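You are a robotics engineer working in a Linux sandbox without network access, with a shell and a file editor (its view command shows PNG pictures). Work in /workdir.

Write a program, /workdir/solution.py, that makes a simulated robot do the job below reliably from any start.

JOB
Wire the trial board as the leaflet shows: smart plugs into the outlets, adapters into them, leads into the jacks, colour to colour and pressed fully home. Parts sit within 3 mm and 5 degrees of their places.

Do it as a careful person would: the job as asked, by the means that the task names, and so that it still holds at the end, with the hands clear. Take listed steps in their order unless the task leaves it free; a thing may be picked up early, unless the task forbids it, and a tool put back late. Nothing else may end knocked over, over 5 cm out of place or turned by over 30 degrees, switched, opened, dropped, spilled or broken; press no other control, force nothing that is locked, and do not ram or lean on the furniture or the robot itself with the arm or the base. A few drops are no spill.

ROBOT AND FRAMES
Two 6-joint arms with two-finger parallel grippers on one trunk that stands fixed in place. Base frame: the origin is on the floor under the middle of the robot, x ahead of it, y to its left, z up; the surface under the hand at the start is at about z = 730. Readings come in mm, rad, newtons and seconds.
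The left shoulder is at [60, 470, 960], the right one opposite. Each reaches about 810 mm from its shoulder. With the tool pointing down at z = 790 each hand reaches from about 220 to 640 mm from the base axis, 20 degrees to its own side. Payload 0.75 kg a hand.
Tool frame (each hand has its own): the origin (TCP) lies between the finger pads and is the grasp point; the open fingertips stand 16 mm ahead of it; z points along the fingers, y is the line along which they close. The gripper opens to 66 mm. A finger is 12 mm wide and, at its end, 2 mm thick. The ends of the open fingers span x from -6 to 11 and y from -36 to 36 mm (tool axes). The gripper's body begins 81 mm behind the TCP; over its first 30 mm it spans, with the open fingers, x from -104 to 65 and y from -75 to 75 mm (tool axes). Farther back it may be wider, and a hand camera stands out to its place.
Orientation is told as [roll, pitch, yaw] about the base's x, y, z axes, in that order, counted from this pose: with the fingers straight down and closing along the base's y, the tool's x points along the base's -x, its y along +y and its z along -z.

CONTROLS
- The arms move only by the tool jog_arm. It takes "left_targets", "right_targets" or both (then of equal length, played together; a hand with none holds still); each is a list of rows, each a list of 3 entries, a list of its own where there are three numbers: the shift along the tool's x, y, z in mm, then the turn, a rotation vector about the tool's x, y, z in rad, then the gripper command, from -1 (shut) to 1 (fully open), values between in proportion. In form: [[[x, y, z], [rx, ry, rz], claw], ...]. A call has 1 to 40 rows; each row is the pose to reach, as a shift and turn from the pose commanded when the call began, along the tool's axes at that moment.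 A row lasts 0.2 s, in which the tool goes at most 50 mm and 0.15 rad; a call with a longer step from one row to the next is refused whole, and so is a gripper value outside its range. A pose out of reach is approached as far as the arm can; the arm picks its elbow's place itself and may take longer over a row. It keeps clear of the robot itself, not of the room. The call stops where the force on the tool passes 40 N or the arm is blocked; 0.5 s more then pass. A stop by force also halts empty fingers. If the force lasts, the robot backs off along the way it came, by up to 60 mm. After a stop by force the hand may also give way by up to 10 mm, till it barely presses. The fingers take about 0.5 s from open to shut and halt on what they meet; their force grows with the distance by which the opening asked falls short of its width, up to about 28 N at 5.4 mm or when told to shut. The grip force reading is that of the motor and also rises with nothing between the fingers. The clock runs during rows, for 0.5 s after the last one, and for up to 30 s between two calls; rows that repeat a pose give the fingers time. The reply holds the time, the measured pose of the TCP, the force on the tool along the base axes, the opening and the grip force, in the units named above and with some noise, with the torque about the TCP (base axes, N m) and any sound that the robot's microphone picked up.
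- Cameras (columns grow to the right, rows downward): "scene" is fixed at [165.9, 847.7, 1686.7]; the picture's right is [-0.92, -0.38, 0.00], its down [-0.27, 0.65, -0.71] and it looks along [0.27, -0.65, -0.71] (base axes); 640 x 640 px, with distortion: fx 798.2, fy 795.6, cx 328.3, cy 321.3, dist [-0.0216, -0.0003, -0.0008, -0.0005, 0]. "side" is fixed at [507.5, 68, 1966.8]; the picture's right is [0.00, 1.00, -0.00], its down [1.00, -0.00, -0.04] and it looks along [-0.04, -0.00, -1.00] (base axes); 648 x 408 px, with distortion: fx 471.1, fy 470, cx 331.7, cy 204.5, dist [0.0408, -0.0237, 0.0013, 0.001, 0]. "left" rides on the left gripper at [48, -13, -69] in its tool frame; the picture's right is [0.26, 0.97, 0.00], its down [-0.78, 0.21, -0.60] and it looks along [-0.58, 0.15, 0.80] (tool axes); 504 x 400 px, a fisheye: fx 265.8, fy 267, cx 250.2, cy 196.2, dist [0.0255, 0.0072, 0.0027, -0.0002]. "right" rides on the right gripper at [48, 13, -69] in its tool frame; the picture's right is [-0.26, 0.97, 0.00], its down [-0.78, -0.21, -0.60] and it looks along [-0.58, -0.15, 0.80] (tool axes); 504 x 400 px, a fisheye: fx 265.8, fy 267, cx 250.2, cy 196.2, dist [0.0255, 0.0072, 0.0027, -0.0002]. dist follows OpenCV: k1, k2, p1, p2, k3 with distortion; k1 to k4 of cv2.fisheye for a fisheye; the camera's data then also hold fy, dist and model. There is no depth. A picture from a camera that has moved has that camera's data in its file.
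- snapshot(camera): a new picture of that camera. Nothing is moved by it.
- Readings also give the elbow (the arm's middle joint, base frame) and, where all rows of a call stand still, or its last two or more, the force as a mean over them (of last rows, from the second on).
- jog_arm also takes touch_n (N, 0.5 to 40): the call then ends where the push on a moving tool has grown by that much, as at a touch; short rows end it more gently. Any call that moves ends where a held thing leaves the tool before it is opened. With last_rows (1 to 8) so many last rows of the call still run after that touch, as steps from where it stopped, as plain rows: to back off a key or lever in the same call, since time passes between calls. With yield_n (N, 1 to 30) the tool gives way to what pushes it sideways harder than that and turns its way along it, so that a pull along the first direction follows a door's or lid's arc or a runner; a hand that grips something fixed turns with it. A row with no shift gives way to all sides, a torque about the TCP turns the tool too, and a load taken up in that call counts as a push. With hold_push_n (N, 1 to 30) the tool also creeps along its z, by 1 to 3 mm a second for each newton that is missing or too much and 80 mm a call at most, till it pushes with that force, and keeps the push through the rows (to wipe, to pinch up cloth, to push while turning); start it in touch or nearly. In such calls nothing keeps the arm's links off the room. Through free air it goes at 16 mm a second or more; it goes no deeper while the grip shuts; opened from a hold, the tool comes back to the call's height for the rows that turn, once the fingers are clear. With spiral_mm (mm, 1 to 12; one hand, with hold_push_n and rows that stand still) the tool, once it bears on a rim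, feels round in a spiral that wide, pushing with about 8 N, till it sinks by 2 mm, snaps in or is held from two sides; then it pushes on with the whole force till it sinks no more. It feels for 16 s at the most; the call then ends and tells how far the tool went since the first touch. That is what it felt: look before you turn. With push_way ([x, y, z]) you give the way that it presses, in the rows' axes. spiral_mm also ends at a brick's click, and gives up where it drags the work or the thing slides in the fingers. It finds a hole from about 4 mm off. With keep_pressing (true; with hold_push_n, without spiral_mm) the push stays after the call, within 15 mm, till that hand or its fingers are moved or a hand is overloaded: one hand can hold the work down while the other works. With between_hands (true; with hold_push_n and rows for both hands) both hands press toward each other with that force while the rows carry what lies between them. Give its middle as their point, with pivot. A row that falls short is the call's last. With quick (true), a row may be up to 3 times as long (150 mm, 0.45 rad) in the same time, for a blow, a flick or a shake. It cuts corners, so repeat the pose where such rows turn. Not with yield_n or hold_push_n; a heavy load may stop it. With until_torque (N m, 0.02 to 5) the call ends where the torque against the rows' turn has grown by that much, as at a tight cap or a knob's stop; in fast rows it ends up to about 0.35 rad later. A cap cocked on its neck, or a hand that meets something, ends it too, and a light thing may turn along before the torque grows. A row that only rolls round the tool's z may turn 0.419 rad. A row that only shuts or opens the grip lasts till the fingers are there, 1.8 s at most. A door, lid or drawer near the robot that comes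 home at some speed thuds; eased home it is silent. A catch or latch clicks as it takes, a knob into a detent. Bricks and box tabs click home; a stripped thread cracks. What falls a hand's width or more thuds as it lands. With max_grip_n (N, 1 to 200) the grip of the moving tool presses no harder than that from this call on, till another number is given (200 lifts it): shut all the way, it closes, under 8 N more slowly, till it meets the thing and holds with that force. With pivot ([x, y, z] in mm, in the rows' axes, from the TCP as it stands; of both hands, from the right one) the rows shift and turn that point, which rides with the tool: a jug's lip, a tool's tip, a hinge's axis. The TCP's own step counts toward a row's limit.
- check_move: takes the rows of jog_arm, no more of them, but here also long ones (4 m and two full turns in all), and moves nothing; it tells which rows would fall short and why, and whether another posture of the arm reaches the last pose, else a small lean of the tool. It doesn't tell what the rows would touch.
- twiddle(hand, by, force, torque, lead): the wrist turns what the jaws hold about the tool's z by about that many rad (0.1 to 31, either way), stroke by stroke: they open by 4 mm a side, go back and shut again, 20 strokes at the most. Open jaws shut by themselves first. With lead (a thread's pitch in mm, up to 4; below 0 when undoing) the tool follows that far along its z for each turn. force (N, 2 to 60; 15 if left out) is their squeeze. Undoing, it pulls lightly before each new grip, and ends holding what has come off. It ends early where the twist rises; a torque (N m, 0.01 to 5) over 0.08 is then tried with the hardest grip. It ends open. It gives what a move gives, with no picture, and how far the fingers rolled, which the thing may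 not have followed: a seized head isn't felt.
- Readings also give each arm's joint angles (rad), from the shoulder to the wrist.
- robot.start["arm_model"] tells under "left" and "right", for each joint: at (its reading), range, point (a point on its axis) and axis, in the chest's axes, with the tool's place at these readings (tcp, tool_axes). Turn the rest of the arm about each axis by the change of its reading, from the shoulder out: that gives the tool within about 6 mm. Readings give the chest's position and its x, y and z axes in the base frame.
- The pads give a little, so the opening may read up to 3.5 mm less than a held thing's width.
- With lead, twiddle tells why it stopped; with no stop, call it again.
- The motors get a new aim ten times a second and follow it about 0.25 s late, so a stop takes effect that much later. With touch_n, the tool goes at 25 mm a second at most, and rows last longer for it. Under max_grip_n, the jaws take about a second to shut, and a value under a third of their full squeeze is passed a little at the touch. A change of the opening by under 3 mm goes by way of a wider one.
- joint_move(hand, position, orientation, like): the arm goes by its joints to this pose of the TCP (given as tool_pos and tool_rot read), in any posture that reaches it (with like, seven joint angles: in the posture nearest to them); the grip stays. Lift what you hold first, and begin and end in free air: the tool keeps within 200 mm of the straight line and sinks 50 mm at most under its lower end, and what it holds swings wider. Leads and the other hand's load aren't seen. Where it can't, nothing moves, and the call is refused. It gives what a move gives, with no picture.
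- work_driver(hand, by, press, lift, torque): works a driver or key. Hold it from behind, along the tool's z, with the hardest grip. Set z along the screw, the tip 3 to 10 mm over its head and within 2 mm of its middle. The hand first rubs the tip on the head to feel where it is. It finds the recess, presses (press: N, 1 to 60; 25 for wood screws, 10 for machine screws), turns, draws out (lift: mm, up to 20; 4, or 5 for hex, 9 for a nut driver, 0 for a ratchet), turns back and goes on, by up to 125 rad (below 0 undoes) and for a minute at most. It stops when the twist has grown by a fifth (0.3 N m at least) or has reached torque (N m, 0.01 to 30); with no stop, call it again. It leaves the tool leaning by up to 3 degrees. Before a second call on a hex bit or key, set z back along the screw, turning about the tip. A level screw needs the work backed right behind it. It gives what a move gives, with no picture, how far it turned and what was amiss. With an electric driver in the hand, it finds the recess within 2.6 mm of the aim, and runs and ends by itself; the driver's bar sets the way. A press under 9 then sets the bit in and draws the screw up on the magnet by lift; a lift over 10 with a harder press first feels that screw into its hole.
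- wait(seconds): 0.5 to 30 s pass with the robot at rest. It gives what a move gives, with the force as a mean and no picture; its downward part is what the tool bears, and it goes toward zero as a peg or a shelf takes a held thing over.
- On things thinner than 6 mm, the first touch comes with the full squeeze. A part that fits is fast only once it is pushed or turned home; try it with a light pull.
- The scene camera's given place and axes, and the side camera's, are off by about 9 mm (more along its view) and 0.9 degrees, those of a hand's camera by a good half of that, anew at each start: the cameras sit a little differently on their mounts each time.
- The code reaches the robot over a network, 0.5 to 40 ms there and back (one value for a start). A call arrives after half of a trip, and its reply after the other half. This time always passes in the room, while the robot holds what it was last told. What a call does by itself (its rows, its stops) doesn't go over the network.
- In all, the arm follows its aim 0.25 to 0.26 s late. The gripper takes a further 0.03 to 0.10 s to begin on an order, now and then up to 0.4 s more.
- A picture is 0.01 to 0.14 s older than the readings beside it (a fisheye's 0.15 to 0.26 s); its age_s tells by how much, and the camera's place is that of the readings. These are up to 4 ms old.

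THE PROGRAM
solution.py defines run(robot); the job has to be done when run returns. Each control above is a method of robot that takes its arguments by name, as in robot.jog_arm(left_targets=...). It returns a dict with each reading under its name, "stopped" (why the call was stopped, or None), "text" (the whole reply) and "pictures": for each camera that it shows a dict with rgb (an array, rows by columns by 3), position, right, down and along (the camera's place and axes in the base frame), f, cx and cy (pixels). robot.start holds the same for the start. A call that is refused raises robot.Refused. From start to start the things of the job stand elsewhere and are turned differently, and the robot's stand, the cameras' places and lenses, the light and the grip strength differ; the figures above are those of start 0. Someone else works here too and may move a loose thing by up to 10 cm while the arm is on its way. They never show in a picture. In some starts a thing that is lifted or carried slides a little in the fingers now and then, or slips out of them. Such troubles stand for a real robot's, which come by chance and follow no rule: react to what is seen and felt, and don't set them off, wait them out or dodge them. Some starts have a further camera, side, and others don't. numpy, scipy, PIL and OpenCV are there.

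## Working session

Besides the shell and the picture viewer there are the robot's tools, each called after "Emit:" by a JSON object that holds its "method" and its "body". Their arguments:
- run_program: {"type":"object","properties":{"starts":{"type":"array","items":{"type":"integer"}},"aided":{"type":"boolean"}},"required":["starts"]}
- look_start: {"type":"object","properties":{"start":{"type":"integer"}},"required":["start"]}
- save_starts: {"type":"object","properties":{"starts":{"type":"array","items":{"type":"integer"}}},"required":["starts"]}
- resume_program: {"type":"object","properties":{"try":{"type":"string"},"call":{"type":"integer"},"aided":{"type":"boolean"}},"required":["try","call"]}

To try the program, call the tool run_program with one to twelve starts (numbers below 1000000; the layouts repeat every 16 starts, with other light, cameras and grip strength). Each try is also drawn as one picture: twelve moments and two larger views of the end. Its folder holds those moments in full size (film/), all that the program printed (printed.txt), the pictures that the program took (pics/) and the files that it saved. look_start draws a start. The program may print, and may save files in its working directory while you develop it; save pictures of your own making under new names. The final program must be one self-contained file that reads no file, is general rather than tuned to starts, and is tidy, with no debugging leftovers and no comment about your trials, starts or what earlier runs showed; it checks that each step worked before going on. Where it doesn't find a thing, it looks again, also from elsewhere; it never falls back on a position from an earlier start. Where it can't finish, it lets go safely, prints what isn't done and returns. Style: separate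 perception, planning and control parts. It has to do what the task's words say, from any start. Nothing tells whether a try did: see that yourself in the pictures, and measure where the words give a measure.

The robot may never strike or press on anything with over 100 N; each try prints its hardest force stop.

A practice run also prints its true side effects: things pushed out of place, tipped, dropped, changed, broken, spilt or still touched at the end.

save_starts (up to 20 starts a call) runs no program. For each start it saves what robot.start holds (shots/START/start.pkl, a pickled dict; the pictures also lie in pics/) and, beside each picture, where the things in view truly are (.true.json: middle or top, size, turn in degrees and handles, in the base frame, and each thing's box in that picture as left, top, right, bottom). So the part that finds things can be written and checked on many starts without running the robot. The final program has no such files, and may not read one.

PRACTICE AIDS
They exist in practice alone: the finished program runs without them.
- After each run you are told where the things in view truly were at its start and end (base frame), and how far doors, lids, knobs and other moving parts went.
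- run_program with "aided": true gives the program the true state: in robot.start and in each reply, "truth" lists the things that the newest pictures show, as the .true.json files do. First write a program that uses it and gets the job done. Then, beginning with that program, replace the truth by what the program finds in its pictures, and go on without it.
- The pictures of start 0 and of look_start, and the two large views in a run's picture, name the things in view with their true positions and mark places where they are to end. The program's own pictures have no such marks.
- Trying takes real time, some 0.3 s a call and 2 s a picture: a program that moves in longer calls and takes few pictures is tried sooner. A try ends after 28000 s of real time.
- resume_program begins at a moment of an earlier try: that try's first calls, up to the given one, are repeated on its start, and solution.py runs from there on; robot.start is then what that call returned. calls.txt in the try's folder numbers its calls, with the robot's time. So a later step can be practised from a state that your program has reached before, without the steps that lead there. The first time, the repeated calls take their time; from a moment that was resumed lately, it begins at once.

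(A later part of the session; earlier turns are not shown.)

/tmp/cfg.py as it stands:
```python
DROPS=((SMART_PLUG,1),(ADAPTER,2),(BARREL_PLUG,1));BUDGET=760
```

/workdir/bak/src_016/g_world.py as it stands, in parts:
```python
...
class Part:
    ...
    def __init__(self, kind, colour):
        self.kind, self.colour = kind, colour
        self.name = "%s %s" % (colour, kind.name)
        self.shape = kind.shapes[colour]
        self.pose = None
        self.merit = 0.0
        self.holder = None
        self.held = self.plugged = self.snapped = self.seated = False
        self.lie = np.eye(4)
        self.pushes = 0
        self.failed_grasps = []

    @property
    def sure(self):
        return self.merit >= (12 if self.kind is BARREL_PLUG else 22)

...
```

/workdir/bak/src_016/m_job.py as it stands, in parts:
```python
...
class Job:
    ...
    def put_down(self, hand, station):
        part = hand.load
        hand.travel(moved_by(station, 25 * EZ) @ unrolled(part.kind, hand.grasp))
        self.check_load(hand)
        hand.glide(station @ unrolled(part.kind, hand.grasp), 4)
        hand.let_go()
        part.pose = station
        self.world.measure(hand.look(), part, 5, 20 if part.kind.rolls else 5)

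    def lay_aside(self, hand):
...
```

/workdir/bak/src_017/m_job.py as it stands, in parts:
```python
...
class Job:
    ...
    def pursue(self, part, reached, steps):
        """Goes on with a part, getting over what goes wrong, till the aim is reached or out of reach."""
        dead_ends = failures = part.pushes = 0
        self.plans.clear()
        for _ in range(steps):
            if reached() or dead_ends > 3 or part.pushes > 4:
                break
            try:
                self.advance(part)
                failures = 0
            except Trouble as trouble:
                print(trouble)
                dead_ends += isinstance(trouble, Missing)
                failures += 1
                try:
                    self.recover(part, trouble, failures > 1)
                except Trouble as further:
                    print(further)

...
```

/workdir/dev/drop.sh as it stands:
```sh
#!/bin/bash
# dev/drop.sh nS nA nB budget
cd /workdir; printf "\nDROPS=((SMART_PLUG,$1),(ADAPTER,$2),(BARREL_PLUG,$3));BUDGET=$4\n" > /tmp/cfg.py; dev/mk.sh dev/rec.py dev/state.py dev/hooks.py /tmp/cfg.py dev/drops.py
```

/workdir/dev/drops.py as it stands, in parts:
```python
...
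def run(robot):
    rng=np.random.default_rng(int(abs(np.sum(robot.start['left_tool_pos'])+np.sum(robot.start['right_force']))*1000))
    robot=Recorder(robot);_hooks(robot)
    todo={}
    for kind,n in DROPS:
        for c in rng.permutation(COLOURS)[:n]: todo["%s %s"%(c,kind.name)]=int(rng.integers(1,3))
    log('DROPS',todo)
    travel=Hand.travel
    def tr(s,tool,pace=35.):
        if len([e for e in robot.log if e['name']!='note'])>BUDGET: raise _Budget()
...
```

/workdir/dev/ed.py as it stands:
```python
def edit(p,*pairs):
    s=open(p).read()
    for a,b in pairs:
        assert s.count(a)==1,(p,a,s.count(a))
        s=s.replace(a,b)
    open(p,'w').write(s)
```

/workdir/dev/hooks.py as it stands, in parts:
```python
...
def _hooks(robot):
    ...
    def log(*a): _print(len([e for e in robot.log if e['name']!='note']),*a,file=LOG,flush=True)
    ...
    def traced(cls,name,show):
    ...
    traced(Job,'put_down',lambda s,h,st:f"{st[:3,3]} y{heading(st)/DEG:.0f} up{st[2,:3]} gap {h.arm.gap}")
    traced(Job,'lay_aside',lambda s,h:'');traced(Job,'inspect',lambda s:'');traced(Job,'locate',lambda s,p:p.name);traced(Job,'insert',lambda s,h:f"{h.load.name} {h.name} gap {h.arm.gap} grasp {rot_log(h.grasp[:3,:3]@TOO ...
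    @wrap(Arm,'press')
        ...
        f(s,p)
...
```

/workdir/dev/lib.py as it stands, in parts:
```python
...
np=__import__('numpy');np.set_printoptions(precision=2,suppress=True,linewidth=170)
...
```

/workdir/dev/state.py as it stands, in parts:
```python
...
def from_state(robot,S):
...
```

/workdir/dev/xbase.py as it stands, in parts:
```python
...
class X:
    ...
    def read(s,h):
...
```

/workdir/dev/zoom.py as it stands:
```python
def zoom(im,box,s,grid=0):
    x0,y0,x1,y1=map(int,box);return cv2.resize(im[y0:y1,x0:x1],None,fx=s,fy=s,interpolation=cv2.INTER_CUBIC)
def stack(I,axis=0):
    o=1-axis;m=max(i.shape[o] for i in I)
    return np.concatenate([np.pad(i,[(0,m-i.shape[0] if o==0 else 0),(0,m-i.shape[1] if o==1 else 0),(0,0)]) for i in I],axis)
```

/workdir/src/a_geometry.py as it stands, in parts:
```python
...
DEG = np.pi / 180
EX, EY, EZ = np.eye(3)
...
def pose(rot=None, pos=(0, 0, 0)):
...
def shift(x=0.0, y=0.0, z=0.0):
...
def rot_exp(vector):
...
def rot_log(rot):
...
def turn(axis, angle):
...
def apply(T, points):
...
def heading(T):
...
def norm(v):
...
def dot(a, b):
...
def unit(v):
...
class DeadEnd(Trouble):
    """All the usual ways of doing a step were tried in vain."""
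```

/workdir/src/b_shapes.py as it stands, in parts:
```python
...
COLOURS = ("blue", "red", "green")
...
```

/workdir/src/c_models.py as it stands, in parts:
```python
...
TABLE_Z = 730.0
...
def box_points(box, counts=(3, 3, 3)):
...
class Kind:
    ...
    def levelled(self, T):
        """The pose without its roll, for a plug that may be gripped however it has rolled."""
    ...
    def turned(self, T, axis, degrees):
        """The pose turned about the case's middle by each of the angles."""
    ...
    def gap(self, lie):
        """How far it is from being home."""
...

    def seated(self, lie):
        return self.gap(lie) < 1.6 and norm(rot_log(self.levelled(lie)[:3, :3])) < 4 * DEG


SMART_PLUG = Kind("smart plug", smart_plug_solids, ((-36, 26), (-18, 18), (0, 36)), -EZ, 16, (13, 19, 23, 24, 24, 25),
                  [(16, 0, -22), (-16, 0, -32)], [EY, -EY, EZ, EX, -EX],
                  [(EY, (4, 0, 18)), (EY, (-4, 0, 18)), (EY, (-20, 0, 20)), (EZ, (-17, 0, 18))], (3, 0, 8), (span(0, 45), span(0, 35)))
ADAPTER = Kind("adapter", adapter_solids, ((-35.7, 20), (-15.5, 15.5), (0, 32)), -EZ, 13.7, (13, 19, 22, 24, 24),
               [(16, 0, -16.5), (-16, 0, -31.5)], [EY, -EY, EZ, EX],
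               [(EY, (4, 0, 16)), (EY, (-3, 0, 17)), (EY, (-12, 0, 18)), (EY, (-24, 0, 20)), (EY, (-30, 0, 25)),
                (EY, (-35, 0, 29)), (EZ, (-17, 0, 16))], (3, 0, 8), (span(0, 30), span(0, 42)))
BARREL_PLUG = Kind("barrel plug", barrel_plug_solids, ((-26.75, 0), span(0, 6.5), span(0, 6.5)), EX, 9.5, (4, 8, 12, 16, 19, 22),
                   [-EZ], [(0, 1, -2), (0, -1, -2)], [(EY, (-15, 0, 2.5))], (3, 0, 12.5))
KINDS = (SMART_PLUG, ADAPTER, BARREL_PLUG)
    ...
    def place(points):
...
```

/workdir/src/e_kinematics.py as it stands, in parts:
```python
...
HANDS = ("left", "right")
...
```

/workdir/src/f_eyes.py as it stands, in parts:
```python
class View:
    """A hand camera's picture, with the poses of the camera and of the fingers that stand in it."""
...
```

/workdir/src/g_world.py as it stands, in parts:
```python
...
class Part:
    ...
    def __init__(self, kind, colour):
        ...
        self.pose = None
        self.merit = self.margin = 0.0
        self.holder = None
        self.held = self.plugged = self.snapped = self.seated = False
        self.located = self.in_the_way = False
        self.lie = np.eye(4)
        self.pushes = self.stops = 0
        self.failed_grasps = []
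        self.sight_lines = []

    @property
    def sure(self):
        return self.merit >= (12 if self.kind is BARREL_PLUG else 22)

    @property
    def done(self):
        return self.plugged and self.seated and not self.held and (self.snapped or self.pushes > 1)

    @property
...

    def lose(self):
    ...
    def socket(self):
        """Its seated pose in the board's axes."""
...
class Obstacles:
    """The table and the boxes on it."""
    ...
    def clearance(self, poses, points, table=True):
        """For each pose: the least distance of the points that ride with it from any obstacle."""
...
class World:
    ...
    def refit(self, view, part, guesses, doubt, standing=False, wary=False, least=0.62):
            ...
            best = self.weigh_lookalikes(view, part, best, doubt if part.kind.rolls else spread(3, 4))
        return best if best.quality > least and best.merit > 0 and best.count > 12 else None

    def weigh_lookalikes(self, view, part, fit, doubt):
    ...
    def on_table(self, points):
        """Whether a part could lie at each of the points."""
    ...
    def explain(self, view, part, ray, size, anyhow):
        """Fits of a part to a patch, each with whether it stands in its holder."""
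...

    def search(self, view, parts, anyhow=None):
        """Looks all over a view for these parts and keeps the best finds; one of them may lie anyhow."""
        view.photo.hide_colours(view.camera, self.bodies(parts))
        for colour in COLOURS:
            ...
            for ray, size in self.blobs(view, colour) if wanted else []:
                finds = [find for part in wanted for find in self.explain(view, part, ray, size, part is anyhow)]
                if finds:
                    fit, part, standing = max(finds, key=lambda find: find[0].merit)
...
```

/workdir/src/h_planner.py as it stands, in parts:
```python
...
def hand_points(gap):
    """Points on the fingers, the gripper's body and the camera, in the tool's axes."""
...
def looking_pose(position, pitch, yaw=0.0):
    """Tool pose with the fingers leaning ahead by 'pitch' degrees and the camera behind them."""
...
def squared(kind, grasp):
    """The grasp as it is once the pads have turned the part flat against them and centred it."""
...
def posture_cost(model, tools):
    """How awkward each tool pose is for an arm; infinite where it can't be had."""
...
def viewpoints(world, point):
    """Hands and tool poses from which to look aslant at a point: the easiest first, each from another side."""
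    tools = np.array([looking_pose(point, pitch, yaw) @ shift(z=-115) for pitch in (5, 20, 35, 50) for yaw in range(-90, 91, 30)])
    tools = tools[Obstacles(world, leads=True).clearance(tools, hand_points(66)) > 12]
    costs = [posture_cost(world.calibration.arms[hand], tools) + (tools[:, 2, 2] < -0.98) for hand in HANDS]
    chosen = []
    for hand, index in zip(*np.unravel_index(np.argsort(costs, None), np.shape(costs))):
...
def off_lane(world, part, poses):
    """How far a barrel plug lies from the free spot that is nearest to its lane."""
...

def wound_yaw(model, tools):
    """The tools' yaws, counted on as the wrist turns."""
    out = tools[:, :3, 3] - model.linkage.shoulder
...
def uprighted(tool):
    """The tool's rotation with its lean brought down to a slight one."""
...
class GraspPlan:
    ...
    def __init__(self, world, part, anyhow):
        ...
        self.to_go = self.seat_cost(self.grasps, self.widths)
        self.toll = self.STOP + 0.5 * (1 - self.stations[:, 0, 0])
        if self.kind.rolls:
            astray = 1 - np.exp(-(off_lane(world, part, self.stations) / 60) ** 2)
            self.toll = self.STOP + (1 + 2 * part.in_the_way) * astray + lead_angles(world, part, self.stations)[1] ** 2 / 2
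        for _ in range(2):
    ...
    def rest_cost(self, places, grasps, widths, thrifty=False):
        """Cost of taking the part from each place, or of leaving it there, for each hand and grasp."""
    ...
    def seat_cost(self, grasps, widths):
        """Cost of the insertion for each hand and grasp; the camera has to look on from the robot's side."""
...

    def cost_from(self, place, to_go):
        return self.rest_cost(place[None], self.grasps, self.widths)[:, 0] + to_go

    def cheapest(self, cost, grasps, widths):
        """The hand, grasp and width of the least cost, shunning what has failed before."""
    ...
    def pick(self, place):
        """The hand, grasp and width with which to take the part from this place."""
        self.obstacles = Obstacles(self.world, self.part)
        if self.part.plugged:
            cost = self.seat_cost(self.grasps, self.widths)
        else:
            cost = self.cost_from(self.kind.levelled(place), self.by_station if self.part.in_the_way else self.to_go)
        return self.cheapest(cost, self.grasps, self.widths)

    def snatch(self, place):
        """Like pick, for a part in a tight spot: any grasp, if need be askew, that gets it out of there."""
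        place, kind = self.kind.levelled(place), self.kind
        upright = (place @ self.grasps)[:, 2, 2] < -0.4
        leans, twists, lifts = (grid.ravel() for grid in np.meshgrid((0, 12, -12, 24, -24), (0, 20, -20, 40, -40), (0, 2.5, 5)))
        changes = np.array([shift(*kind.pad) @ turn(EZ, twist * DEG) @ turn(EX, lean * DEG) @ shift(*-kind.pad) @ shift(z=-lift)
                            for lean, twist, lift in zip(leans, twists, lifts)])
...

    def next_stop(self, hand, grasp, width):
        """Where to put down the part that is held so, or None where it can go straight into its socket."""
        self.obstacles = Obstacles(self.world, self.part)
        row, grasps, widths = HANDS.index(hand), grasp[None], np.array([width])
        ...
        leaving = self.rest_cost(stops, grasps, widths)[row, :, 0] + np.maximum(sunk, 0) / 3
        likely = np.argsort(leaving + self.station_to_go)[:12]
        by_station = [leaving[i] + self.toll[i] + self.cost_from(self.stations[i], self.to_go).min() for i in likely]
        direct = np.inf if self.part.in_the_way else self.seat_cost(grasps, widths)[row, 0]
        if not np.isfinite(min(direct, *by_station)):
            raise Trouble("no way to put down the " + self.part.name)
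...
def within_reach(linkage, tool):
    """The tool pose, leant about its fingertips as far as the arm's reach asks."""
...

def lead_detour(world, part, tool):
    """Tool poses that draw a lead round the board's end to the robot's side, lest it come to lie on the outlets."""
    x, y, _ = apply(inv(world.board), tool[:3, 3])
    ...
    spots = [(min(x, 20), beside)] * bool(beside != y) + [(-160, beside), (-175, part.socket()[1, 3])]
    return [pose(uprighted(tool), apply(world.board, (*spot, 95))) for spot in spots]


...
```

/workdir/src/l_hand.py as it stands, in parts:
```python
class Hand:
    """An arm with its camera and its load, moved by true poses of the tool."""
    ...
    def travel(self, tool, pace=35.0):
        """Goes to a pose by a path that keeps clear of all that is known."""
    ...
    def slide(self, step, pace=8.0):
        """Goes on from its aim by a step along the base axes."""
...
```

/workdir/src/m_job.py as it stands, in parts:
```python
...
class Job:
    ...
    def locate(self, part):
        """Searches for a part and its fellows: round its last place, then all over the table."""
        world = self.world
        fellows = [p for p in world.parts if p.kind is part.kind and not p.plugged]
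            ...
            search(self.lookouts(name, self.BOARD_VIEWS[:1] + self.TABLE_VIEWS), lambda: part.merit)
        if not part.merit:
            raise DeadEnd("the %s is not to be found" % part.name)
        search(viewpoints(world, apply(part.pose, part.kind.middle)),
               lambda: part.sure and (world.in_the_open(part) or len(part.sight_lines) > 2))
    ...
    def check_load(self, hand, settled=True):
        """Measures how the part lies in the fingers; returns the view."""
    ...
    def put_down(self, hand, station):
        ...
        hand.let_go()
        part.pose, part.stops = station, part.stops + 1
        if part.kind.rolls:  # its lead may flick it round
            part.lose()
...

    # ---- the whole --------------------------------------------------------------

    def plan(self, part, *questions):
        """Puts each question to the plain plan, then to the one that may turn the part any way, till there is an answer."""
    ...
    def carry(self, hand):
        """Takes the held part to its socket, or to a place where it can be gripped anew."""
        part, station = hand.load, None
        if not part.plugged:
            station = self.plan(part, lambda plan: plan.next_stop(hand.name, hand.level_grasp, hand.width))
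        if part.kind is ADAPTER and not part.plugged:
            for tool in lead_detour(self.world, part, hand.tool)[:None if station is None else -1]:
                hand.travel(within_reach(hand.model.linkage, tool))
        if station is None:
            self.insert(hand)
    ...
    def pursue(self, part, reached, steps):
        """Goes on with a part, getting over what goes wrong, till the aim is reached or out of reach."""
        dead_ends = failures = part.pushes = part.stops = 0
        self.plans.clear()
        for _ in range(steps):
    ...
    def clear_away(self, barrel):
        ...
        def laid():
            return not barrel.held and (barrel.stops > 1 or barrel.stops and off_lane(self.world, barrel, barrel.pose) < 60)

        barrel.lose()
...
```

```bash
cd /workdir; cat > /tmp/e.py <<'E'
exec(open('/workdir/dev/ed.py').read())
edit('src/c_models.py',
('''    def seated(self, lie):
        return self.gap(lie) < 1.6 and norm(rot_log(self.levelled(lie)[:3, :3])) < 4 * DEG
''','''    def seated(self, lie):
        """Whether it is home and straight, with no corner of its case left standing off."""
        lie, corners = self.levelled(lie), box_points(self.case, (2, 2, 2))
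        widest_gap = ((corners - apply(lie, corners)) @ self.way).max()
        return self.gap(lie) < 1.6 and widest_gap < 2.2 and norm(rot_log(lie[:3, :3])) < 4 * DEG
'''))
edit('src/g_world.py',
('''        self.pushes = self.stops = 0
        self.failed_grasps = []
        self.sight_lines = []
''','''        self.pushes = 0
        self.stops = []
        self.failed_grasps = []
        self.sight_lines = []
        self.hints = []
'''),
('''        self.merit = self.margin = 0.0
        self.sight_lines = []

''','''        self.merit = self.margin = 0.0
        self.sight_lines, self.hints = [], []

'''),
('''        return best if best.quality > least and best.merit > 0 and best.count > 12 else None
''','''        plain_to_see = best.support > 0.7 and best.count > 100  # though a sheen may spoil many of its edges
        return best if best.quality > least - 0.1 * plain_to_see and best.merit > 0 and best.count > 12 else None
'''),
('''        """Looks all over a view for these parts and keeps the best finds; one of them may lie anyhow."""
''','''        """Looks all over a view for these parts and keeps the best finds.

        One of them may lie anyhow; for that one, every patch of its colour is noted as a hint.
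        """
'''),
('''                finds = [find for part in wanted for find in self.explain(view, part, ray, size, part is anyhow)]
''','''                if anyhow in wanted:
                    self.note_hint(anyhow, view, ray, size)
                finds = [find for part in wanted for find in self.explain(view, part, ray, size, part is anyhow)]
'''),
('''    def search(self, view, parts, anyhow=None):
''','''    def note_hint(self, part, view, ray, size):
        """Keeps the places of the largest patches that might be a part."""
        distance = (TABLE_Z + 15 - view.camera[2, 3]) / ray[2]
        point, area = view.camera[:3, 3] + distance * ray, size * distance ** 2
        near = [hint for hint in part.hints if norm(hint[1] - point) < 60]
        if self.on_table(point) and all(area > other for other, _ in near):
            far = [hint for hint in part.hints if norm(hint[1] - point) >= 60]
            part.hints = sorted(far + [(area, point)], key=lambda hint: -hint[0])[:3]

    def search(self, view, parts, anyhow=None):
'''))
edit('src/h_planner.py',
('''def wound_yaw(model, tools):
''','''def lead_doubling(world, part, poses):
    """For an adapter, from 0 to 1: how far it faces the way its lead trails, so that the lead doubles back under it."""
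    known = (world.part(BARREL_PLUG, part.colour).pose, part.holder, part.pose)
    trailing = unit((next(T for T in known if T is not None) - poses)[:, :2, 3])
    return ((1 + dot(poses[:, :2, 0], trailing)) / 2) ** 2


def wound_yaw(model, tools):
'''),
('''        self.toll = self.STOP + 0.5 * (1 - self.stations[:, 0, 0])
''','''        self.toll = self.STOP + 0.5 * (1 - self.stations[:, 0, 0])
        if self.kind is ADAPTER:
            self.toll += 3 * lead_doubling(world, part, self.stations)
'''),
('''    def next_stop(self, hand, grasp, width):
        """Where to put down the part that is held so, or None where it can go straight into its socket."""
''','''    def next_stop(self, hand, grasp, width, must_stop):
        """Where to put down the part that is held so, or None where it can go straight into its socket.

        Places and headings that it has had before, evidently in vain, are shunned.
        """
'''),
('''        likely = np.argsort(leaving + self.station_to_go)[:12]
''','''        for earlier in self.part.stops:
            alike = dot(stops[:, :3, :3], earlier[:3, :3]) > 0.98
            leaving += alike[:, 2] * (1.0 * alike[:, 0] + (norm(stops[:, :2, 3] - earlier[:2, 3]) < 45))
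        likely = np.argsort(leaving + self.station_to_go)[:12]
'''),
('''        direct = np.inf if self.part.in_the_way else self.seat_cost(grasps, widths)[row, 0]
''','''        direct = np.inf if must_stop else self.seat_cost(grasps, widths)[row, 0]
'''),
('''def lead_detour(world, part, tool):
''','''def before_board(world, tool, x, y):
    """The tool pose with which a lead is dragged, at a place in the board's axes."""
    return pose(uprighted(tool), apply(world.board, (x, y, 95)))


def lead_detour(world, part, tool):
'''),
('''    return [pose(uprighted(tool), apply(world.board, (*spot, 95))) for spot in spots]
''','''    return [before_board(world, tool, *spot) for spot in spots]
'''))
edit('src/l_hand.py',
('''    @property
    def level_grasp(self):
''','''    @property
    def overfull(self):
        """Whether the fingers have caught an adapter's lead along with it."""
        return self.load.kind is ADAPTER and self.arm.gap > self.width + 0.05

    @property
    def level_grasp(self):
'''))
edit('src/m_job.py',
('''        """Searches for a part and its fellows: round its last place, then all over the table."""
''','''        """Searches for a part and its fellows: round its last place, all over the table, and where its colour showed."""
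'''),
('''        if not part.merit:
            raise DeadEnd("the %s is not to be found" % part.name)
''','''        for _, point in list(part.hints):
            search(viewpoints(world, point)[:2], lambda: part.merit)
        if not part.merit:
            raise DeadEnd("the %s is not to be found" % part.name)
'''),
('''        part.pose, part.stops = station, part.stops + 1
''','''        part.pose = station
        part.stops.append(station)
'''),
('''    # ---- the whole --''','''    def unplug(self, hand):
        """Pulls an adapter out again and draws it back, to free a lead that may be caught under it."""
        part = hand.load
        hand.slide((part.kind.prong + 30) * EZ, 3)
        part.plugged = part.snapped = False
        self.check_load(hand, settled=False)
        hand.travel(within_reach(hand.model.linkage, before_board(self.world, hand.tool, -200, part.socket()[1, 3])))

    # ---- the whole --'''),
('''        part, station = hand.load, None
        if not part.plugged:
            station = self.plan(part, lambda plan: plan.next_stop(hand.name, hand.level_grasp, hand.width))
''','''        part, station = hand.load, None
        if part.kind is ADAPTER and part.plugged and not part.seated and part.pushes in (2, 4):
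            self.unplug(hand)
        if not part.plugged:
            must_stop = part.in_the_way or (hand.overfull and len(part.stops) < 5)
            station = self.plan(part, lambda plan: plan.next_stop(hand.name, hand.level_grasp, hand.width, must_stop))
'''),
('''        dead_ends = failures = part.pushes = part.stops = 0
''','''        dead_ends = failures = part.pushes = 0
        part.stops = []
'''),
('''            return not barrel.held and (barrel.stops > 1 or barrel.stops and off_lane(self.world, barrel, barrel.pose) < 60)
''','''            stops = len(barrel.stops)
            return not barrel.held and (stops > 1 or stops and off_lane(self.world, barrel, barrel.pose) < 60)
'''))
E
python3 /tmp/e.py; cat src/a_geometry.py | sed -n 1,80p; cat dev/rec.py; ls dev; grep -n "from_state" dev/*.py | head -20
```

```text
from functools import lru_cache

import numpy as np
import cv2
from scipy.spatial import ConvexHull
from scipy.spatial.transform import Rotation

# =============================================================================
# Geometry (mm, rad; poses are 4x4 matrices)
# =============================================================================

DEG = np.pi / 180
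EX, EY, EZ = np.eye(3)
TOOL_DOWN = np.diag([-1.0, 1.0, -1.0])


def pose(rot=None, pos=(0, 0, 0)):
    T = np.eye(4)
    if rot is not None:
        T[:3, :3] = rot
    T[:3, 3] = pos
    return T


def shift(x=0.0, y=0.0, z=0.0):
    return pose(None, (x, y, z))


def rot_exp(vector):
    return cv2.Rodrigues(np.asarray(vector, float))[0]


def rot_log(rot):
    return Rotation.from_matrix(rot).as_rotvec()


def turn(axis, angle):
    return pose(rot_exp(axis * angle))


def inv(T):
    """Inverse of a pose, or of each of many."""
    out = np.array(T, float)
    out[..., :3, :3] = np.swapaxes(T[..., :3, :3], -1, -2)
    out[..., :3, 3] = -(out[..., :3, :3] @ T[..., :3, 3:])[..., 0]
    return out


def apply(T, points):
    return np.asarray(points, float) @ T[:3, :3].T + T[:3, 3]


def moved_by(poses, step):
    """The poses shifted by a step along the base axes."""
    out = np.array(poses)
    out[..., :3, 3] += step
    return out


def twist_pose(twist):
    """Pose from [shift, rotation vector]."""
    return pose(rot_exp(twist[3:]), twist[:3])


def pose_twist(T):
    return np.r_[T[:3, 3], rot_log(T[:3, :3])]


def heading(T):
    return np.arctan2(T[..., 1, 0], T[..., 0, 0])


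def wrap(angle):
    return (angle + np.pi) % (2 * np.pi) - np.pi


def norm(v):
    return np.linalg.norm(v, axis=-1)


import pickle as _pickle, time as _time
class Recorder:
    def __init__(s,robot):
        s._r=robot;s.start=robot.start;s.Refused=robot.Refused;s.log=[];s.tag='';s.probe=lambda:None
    def __getattr__(s,name):
        f=getattr(s._r,name)
        def g(**kw):
            r=f(**kw);s.log.append(dict(name=name,tag=s.tag,kw=kw,reply=dict(r)));return r
        return g
    def note(s,**kw): s.log.append(dict(name='note',tag=s.tag,**kw))
    def save(s): _pickle.dump(dict(start=dict(s.start),log=s.log),open('log.pkl','wb'))
def toolT(p,pitch=0,yaw=0,roll=0):
    return pose(rot_exp(EZ*yaw*DEG)@rot_exp(-EY*pitch*DEG)@rot_exp(EX*roll*DEG)@TOOL_DOWN,p)
b1.py
b2.py
b3.py
b4.py
b5.py
b6.py
b7.py
ba0.py
ba1.py
bench.py
brief.sh
c1.py
c2.py
c3.py
c4.py
c5.py
c6.py
ckpt_old.py
crop.py
drop.sh
drops.py
e1.py
e2.py
e3.py
e4.py
e5.py
e6.py
e7.py
e8.py
e9.py
ed.py
entries.py
full.sh
geom.py
geom2.py
heard.py
hooks.py
k1.py
k2.py
lib.py
mk.sh
mont.py
old
picks.py
presses.py
q1.py
q2.py
q3.py
rd.py
rec.py
refine.py
replay.py
resume.sh
seats.py
show.py
snaps.py
state.py
t1.py
t2.py
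t3.py
t4.py
t5.py
t6.py
t7.py
t8.py
tilts.py
tipall.py
tipz.py
txt.py
vcat.py
xbase.py
zoom.py
dev/b7.py:7:J=from_state(R(),st);W=J.world;part=W.part(BARREL_PLUG,colour)
dev/q2.py:3:def job(n): return from_state(R(),pickle.load(open(f'{sys.argv[1]}/ckpt_{n}.pkl','rb')))
dev/q3.py:3:def job(n): return from_state(R(),pickle.load(open(f'runs/018_start33/ckpt_{n}.pkl','rb')))
dev/state.py:8:def from_state(robot,S):
```

```bash
cd /workdir; python3 - <<'E'
exec(open('/workdir/dev/ed.py').read())
edit('src/m_job.py',('part.pushes in (2, 4)','part.pushes == 2'),
('''        part = hand.load
        hand.slide((part.kind.prong + 30) * EZ, 3)
''','''        part = hand.load
        part.pushes += 1
        hand.slide((part.kind.prong + 30) * EZ, 3)
'''))
E
sed -n 80,100p src/a_geometry.py; cat dev/resume.sh; ls runs/019_start110/*.pkl runs/019_start102/*.pkl runs/019_start101/*.pkl; dev/brief.sh runs/019_start101 | tail -30; sed -n 1,60p src/f_eyes.py
```

```text
def dot(a, b):
    return (a * b).sum(-1)


def unit(v):
    return v / np.maximum(norm(v), 1e-12)[..., None]


def blend(A, B, share):
    """Pose that lies the given share of the way from A to B."""
    return A @ twist_pose(share * pose_twist(inv(A) @ B))


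def separation(A, B):
    """Distance and angle between two poses."""
    twist = pose_twist(inv(A) @ B)
    return norm(twist[:3]), norm(twist[3:])


class Lens:
#!/bin/bash
# dev/resume.sh ckpt.pkl [python lines to run on J before work] : builds solution.py that goes on from a checkpoint
cd /workdir; python3 - "$1" "$2" > /tmp/res.py <<'P'
import sys,base64,zlib
print("CKPT=",repr(base64.b85encode(zlib.compress(open(sys.argv[1],'rb').read()))))
print('''def run(robot):
    import base64,zlib
    robot=Recorder(robot);_hooks(robot);J=from_state(robot,_pickle.loads(zlib.decompress(base64.b85decode(CKPT))))
    for p in J.world.parts: p.pushes=p.pushes or 2*p.plugged
    try:
        %s
        J.work()
    except Trouble as e: log('TROUBLE',e)
    finally: robot.save()'''%(sys.argv[2] or 'pass'))
P
dev/mk.sh dev/rec.py dev/state.py dev/hooks.py /tmp/res.py
runs/019_start101/ckpt_103.pkl
runs/019_start101/ckpt_24.pkl
runs/019_start101/ckpt_310.pkl
runs/019_start101/ckpt_63.pkl
runs/019_start101/log.pkl
runs/019_start102/ckpt_117.pkl
runs/019_start102/ckpt_16.pkl
runs/019_start102/ckpt_274.pkl
runs/019_start102/ckpt_339.pkl
runs/019_start102/ckpt_417.pkl
runs/019_start102/ckpt_503.pkl
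runs/019_start102/ckpt_52.pkl
runs/019_start102/ckpt_534.pkl
runs/019_start102/ckpt_563.pkl
runs/019_start102/log.pkl
runs/019_start110/ckpt_118.pkl
runs/019_start110/ckpt_16.pkl
runs/019_start110/ckpt_171.pkl
runs/019_start110/ckpt_280.pkl
runs/019_start110/ckpt_336.pkl
runs/019_start110/ckpt_481.pkl
runs/019_start110/ckpt_52.pkl
runs/019_start110/log.pkl
103 SEAT redS [-0.2 0.1 0.2] [-0.2 0.1 0.1] seated snapped
103 PICK greenS right at [404.4 -352.2 750.1] y8 pitch -8
112 fit greenS q0.77 n178 sup0.34 x2 d [0.6 -0.5 0.6] [-0.4 -0.2 -0.4] z779 roll-1
112 PUT_DOWN [371.8 -44.3 746.] y-20 up[0.4 0 0.9] gap 35.5
118 PICK greenS left at [371.3 -43.8 745.] y-20 up[0.4 0 0.9] pitch 8
127 INSERT greenS left gap 35.5 grasp [-0.5 -7.6 -0.1]
128 DROP greenS [484.5 66.8 884.4]
130 PRINT dropped
133 LOCATE greenS
176 PRINT the greenS is not to be found
176 LOCATE greenS
220 PRINT the greenS is not to be found
220 LOCATE greenS
264 PRINT the greenS is not to be found
264 LOCATE greenS
310 PRINT the greenS is not to be found
310 LOCATE greenS
354 PRINT the greenS is not to be found
354 LOCATE greenS
398 SNATCH 
398 PICK greenS right at [634.7 -129.3 775.3] y113 up[0.3 0.6 -0.7] pitch -180*
400 fit FAILED greenS q0.06 n226 sup-0.74 x10 d [-2.4 25.4 20.1] [94. -3.4 -4.7] z778 roll-128
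400 PRINT the greenS is not where it was
400 LOCATE greenS
443 PRINT the greenS is not to be found
443 LOCATE greenS
487 PRINT the greenS is not to be found
487 LOCATE greenS
531 PRINT the greenS is not to be found
532 PRINT Not done: greenS, blueA, red adapter, green adapter, blueB, red barrel plug, green barrel plug
class View:
    """A hand camera's picture, with the poses of the camera and of the fingers that stand in it."""

    def __init__(self, eye, picture, gap):
        self.hand = eye.hand
        self.photo = Photo(picture, eye.glare)
        self.angles = eye.model.linkage.solve(told_camera_pose(picture) @ inv(eye.told_mount))
        self.model, self.mount = eye.model, eye.mount
        self.finger_shape = fingers_shape(int(round(np.clip(gap, 0, 66))))
        self.place()
        self.photo.hide(self.camera, [self.fingers])

    def place(self):
        """Works the poses out from the arm's model as it is now."""
        self.tool = self.model.tool(self.angles)
        self.camera = self.tool @ self.mount
        self.fingers = (self.finger_shape, self.tool)


class Eye:
    """A hand camera. Its place on the hand is measured from where it sees the open fingers."""

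    def __init__(self, robot, hand, model):
        self.robot, self.hand, self.model = robot, hand, model
        self.told_mount = inv(read_tool_pose(robot.start, hand)) @ told_camera_pose(robot.start["pictures"][hand])
        self.mount, self.mount_count = self.told_mount, 0.0
        self.glare, self.glare_weight = USUAL_GLARE, 25.0

    def snapshot(self):
        return self.robot.snapshot(camera=self.hand)["pictures"][self.hand]

    def look(self, gap):
        return View(self, self.snapshot(), gap)

    def measure_mount(self, picture):
        guess = inv(self.told_mount)
        fit = Fit(Photo(picture, self.glare), np.eye(4), [(fingers_shape(66), guess)], 0,
                  carry_spread(spread(5, 0.6), np.eye(4), guess), reaches=(30, 15, 6, 3))
        if fit.quality > 0.6:
            count = fit.count * fit.quality ** 8
            self.mount_count += count
            self.mount = blend(self.mount, inv(fit.pose), count / self.mount_count)

    def measure_glare(self, fit):
        glare, weight = fit.glare()
        self.glare_weight += weight
        self.glare += (np.clip(glare, -0.2, 1.2) - self.glare) * weight / self.glare_weight
```

```bash
cd /workdir; cat > dev/h1.py <<'E'
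exec(open('/workdir/dev/lib.py').read());exec(open('/workdir/dev/state.py').read())
class R: pass
run,ck,a,b=sys.argv[1],int(sys.argv[2]),int(sys.argv[3]),int(sys.argv[4])
J=from_state(R(),pickle.load(open(f'{run}/ckpt_{ck}.pkl','rb')));W=J.world;part=W.part(KINDS[int(sys.argv[5])],sys.argv[6])
for p in W.parts: p.stops=[]
part.lose()
L=pickle.load(open(run+'/log.pkl','rb'));n=0;last=L['start']
for e in L['log']:
    if e['name']=='note': continue
    n+=1
    if e['name']=='snapshot' and a<=n<=b:
        h=e['kw']['camera'];v=View(J.hands[h].eye,e['reply']['pictures'][h],last[h+'_finger_gap'])
        W.search(v,[part],part);print(n,h,round(part.merit),[(round(x),p.round()) for x,p in part.hints])
    elif 'left_finger_gap' in e.get('reply',{}): last=e['reply']
for _,p in part.hints: print(p,[(h,t[:3,3].round(),t[:3,2].round(1)) for h,t in viewpoints(W,p)])
E
timeout 500 python3 dev/h1.py runs/019_start101 310 310 354 0 green 2>&1 | tail -30
```

```text
310 right 0 []
313 left 0 []
315 left 0 []
317 left 0 []
319 left 0 []
321 left 0 []
323 left 0 []
325 left 0 []
327 left 0 []
329 left 0 []
331 left 0 []
333 left 0 []
335 left 0 []
338 right 0 []
340 right 0 []
342 right 0 []
344 right 0 []
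346 right 0 []
348 right 0 []
350 right 0 []
352 right 0 [(243, array([206., -48., 745.]))]
354 right 0 [(243, array([206., -48., 745.]))]
[205.7  -48.27 745.  ] []
```

```bash
cd /workdir; python3 - <<'E'
exec(open('/workdir/dev/ed.py').read())
edit('src/h_planner.py',
('''    tools = np.array([looking_pose(point, pitch, yaw) @ shift(z=-115) for pitch in (5, 20, 35, 50) for yaw in range(-90, 91, 30)])
    tools = tools[Obstacles(world, leads=True).clearance(tools, hand_points(66)) > 12]
    costs = [posture_cost(world.calibration.arms[hand], tools) + (tools[:, 2, 2] < -0.98) for hand in HANDS]
''','''    pitches, yaws = (grid.ravel() for grid in np.meshgrid((-35, -20, 5, 20, 35, 50), range(-90, 91, 30)))
    tools = np.array([looking_pose(point, pitch, yaw) @ shift(z=-115) for pitch, yaw in zip(pitches, yaws)])
    blocked = np.where(Obstacles(world, leads=True).clearance(tools, hand_points(66)) > 12, 0, np.inf)
    costs = [posture_cost(world.calibration.arms[hand], tools) + blocked + (pitches < 10) + 2 * (pitches < 0) for hand in HANDS]
'''))
E
cat > dev/h2.py <<'E'
exec(open('/workdir/dev/lib.py').read());exec(open('/workdir/dev/state.py').read())
class R: pass
J=from_state(R(),pickle.load(open('runs/019_start101/ckpt_310.pkl','rb')));W=J.world;part=W.part(SMART_PLUG,'green')
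for p in W.parts: p.stops=[]
for p in ((206,-48,745),(215,200,745),(300,-100,745)): print(p,[(h,t[:3,3].round(),t[:3,2].round(1)) for h,t in viewpoints(W,np.array(p,float))])
for rest in SMART_PLUG.rests+SMART_PLUG.falls[:3]:
  for yaw in (0,60,90):
    T=shift(0,-25,0)@turn(EZ,yaw*DEG)@rest;T=shift(190-apply(T,SMART_PLUG.outline)[:,0].min())@T;part.pose=T;part.merit=30
    try: h,g,w=J.plan(part,lambda p:p.pick(T),lambda p:p.snatch(T));print(yaw,h,(T@g)[:3,3].round(),(T@g)[:3,2].round(1))
    except Trouble as e: print(yaw,e)
E
timeout 550 python3 dev/h2.py 2>&1 | tail -30
```

```text
(206, -48, 745) [('right', array([240., -28., 853.]), array([-0.3, -0.2, -0.9])), ('right', array([240., -68., 853.]), array([-0.3,  0.2, -0.9])), ('right', array([272., -48., 839.]), array([-0.6,  0. , -0.8]))]
(215, 200, 745) [('left', array([249., 180., 853.]), array([-0.3,  0.2, -0.9])), ('left', array([249., 220., 853.]), array([-0.3, -0.2, -0.9])), ('left', array([248., 143., 839.]), array([-0.3,  0.5, -0.8]))]
(300, -100, 745) [('left', array([280., -66., 853.]), array([ 0.2, -0.3, -0.9])), ('right', array([ 300., -139.,  853.]), array([ 0. ,  0.3, -0.9])), ('right', array([ 261., -100.,  853.]), array([ 0.3,  0. , -0.9]))]
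0 left [239. -25. 764.] [-0.4  0.  -0.9]
60 left [231. -13. 762.] [-0.3 -0.5 -0.8]
90 right [215. -36. 775.] [-0.6  0.3 -0.8]
0 left [224. -25. 768.] [-0.1  0.  -1. ]
60 left [228. -16. 772.] [-0.3 -0.5 -0.8]
90 no way to grasp the green smart plug
0 right [216. -25. 753.] [-0.6  0.  -0.8]
60 left [218. -34. 756.] [-0.5 -0.4 -0.8]
90 no way to grasp the green smart plug
0 right [216. -25. 753.] [-0.6 -0.  -0.8]
60 left [218. -34. 756.] [-0.5 -0.4 -0.8]
90 right [228. -34. 758.] [-0.4 -0.  -0.9]
0 right [224. -25. 756.] [-0.7  0.  -0.7]
60 left [230.  -9. 754.] [-0.4 -0.6 -0.7]
90 no way to grasp the green smart plug
```

```bash
cd /workdir; python3 - <<'E'
exec(open('/workdir/dev/ed.py').read())
edit('dev/hooks.py',("traced(Job,'lay_aside',lambda s,h:'');","traced(Job,'lay_aside',lambda s,h:'');traced(Job,'unplug',lambda s,h:'');"))
edit('dev/drops.py',("    travel=Hand.travel\n","""    pull=[c+' adapter' for c in COLOURS if c+' adapter' not in todo][:int(DROPS[1][1]==2)]
    seat=Job.check_seat
    def cs(s,h,p):
        seat(s,h,p)
        if p.name in pull and p.seated: pull.clear();p.seated=False;p.pushes=2;log('FORCED')
    Job.check_seat=cs
    travel=Hand.travel
"""))
E
cat > dev/t9.py <<'E'
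exec(open('/workdir/dev/lib.py').read());exec(open('/workdir/dev/state.py').read())
class R: pass
def load(f):
    J=from_state(R(),pickle.load(open(f,'rb')))
    for p in J.world.parts: p.stops=[]
    return J
def sim(J,part,T,spring=None):
    part.pose=T
    for i in range(7):
        h,g,w=J.plan(part,lambda p:p.pick(T))
        st=J.plan(part,lambda p:p.next_stop(h,g,w,False))
        print('  ',h,'pitch',round(np.arctan2(g[0,2],-g[2,2])/DEG),'->',None if st is None else (st[:3,3].round(),round(heading(st)/DEG),st[2,:3].round(1)))
        if st is None: break
        part.stops.append(st);T=st if spring is None else pose(rot_exp(EZ*spring*DEG),st[:3,3]);part.pose=T
    part.stops=[]
J=load('runs/019_start110/ckpt_336.pkl');p=J.world.part(ADAPTER,'green');p.holder=p.holder
for r in (ADAPTER.falls[3],ADAPTER.falls[0],ADAPTER.falls[2]):
    for yaw in (179,60): print('A',yaw);sim(J,p,shift(410,255,0)@turn(EZ,yaw*DEG)@r)
J=load('runs/019_start102/ckpt_563.pkl');p=J.world.part(BARREL_PLUG,'green')
print('B');sim(J,p,shift(330,-60,736.3)@turn(EZ,-124*DEG),-124)
E
timeout 550 python3 dev/t9.py 2>&1 | tail -50; dev/drop.sh 0 2 0 850
```

```text
A 179
   left pitch 45 -> None
A 60
   left pitch 45 -> None
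A 179
   left pitch 90 -> (array([305., 115., 750.]), 160, array([-1.,  0.,  0.]))
   left pitch 82 -> (array([291., 125., 744.]), -100, array([-0.7,  0. ,  0.7]))
   left pitch 23 -> None
A 60
   left pitch 90 -> (array([305., 115., 750.]), 160, array([-1.,  0.,  0.]))
   left pitch 82 -> (array([291., 125., 744.]), -100, array([-0.7,  0. ,  0.7]))
   left pitch 23 -> None
A 179
   left pitch 135 -> (array([293., 136., 750.]), -100, array([-1.,  0.,  0.]))
   left pitch 68 -> (array([291., 125., 744.]), -100, array([-0.7,  0. ,  0.7]))
   left pitch 23 -> None
A 60
   left pitch 135 -> (array([293., 136., 750.]), -100, array([-1.,  0.,  0.]))
   left pitch 68 -> (array([291., 125., 744.]), -100, array([-0.7,  0. ,  0.7]))
   left pitch 23 -> None
B
   right pitch 0 -> (array([332., -63., 736.]), -80, array([0., 0., 1.]))
   right pitch 0 -> (array([298., -33., 736.]), -100, array([0., 0., 1.]))
   right pitch -8 -> (array([337.,  -2., 736.]), -60, array([0., 0., 1.]))
   right pitch -15 -> (array([340., -59., 736.]), -40, array([0., 0., 1.]))
   right pitch -15 -> (array([298.,  27., 736.]), -100, array([0., 0., 1.]))
   left pitch 15 -> (array([343.,   5., 736.]), -20, array([0., 0., 1.]))
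   right pitch -15 -> (array([332., -63., 736.]), -80, array([0., 0., 1.]))
2496 solution.py
```

```bash
cd /workdir; python3 - <<'E'
exec(open('/workdir/dev/ed.py').read())
edit('src/h_planner.py',
('''        """The hand, grasp and width with which to take the part from this place."""
        self.obstacles = Obstacles(self.world, self.part)
        if self.part.plugged:
            cost = self.seat_cost(self.grasps, self.widths)
        else:
            cost = self.cost_from(self.kind.levelled(place), self.by_station if self.part.in_the_way else self.to_go)
        return self.cheapest(cost, self.grasps, self.widths)
''','''        """The hand, grasp and width with which to take the part from this place.

        A barrel plug that has sprung back from where it was laid may be taken askew; the pads turn it straight.
        """
        part, kind = self.part, self.kind
        self.obstacles = Obstacles(self.world, part)
        if part.plugged:
            return self.cheapest(self.seat_cost(self.grasps, self.widths), self.grasps, self.widths)
        twists = (0, 18, -18) if kind.rolls and part.stops else (0,)
        grasps = np.concatenate([T @ self.grasps for T in kind.turned(np.eye(4), EZ, twists)])
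        widths = np.tile(self.widths, len(twists))
        to_go = np.hstack([(self.by_station if part.in_the_way else self.to_go) + bool(twist) for twist in twists])
        return self.cheapest(self.rest_cost(kind.levelled(place)[None], grasps, widths)[:, 0] + to_go, grasps, widths)
'''),
('''    def cost_from(self, place, to_go):
        return self.rest_cost(place[None], self.grasps, self.widths)[:, 0] + to_go

''',''),
('''        by_station = [leaving[i] + self.toll[i] + self.cost_from(self.stations[i], self.to_go).min() for i in likely]
''','''        going_on = (self.rest_cost(self.stations[likely], self.grasps, self.widths) + self.to_go[:, None]).min((0, 2))
        by_station = (leaving + self.toll)[likely] + going_on
'''))
edit('dev/t9.py',("        st=J.plan(part,lambda p:p.next_stop(h,g,w,False))","        g=squared(part.kind,g);st=J.plan(part,lambda p:p.next_stop(h,g,w,False))"))
E
timeout 550 python3 dev/t9.py 2>&1 | tail -14; dev/drop.sh 0 2 0 850; cp -r src bak/src_020
```

```text
   left pitch 90 -> (array([305., 115., 750.]), 160, array([-1.,  0.,  0.]))
   left pitch 82 -> (array([291., 125., 744.]), -100, array([-0.7,  0. ,  0.7]))
   left pitch 23 -> None
A 179
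   left pitch 135 -> (array([293., 136., 750.]), -100, array([-1.,  0.,  0.]))
   left pitch 68 -> (array([291., 125., 744.]), -100, array([-0.7,  0. ,  0.7]))
   left pitch 23 -> None
A 60
   left pitch 135 -> (array([293., 136., 750.]), -100, array([-1.,  0.,  0.]))
   left pitch 68 -> (array([291., 125., 744.]), -100, array([-0.7,  0. ,  0.7]))
   left pitch 23 -> None
B
   right pitch 0 -> (array([332., -63., 736.]), -80, array([0., 0., 1.]))
   right pitch 16 -> None
2500 solution.py
```

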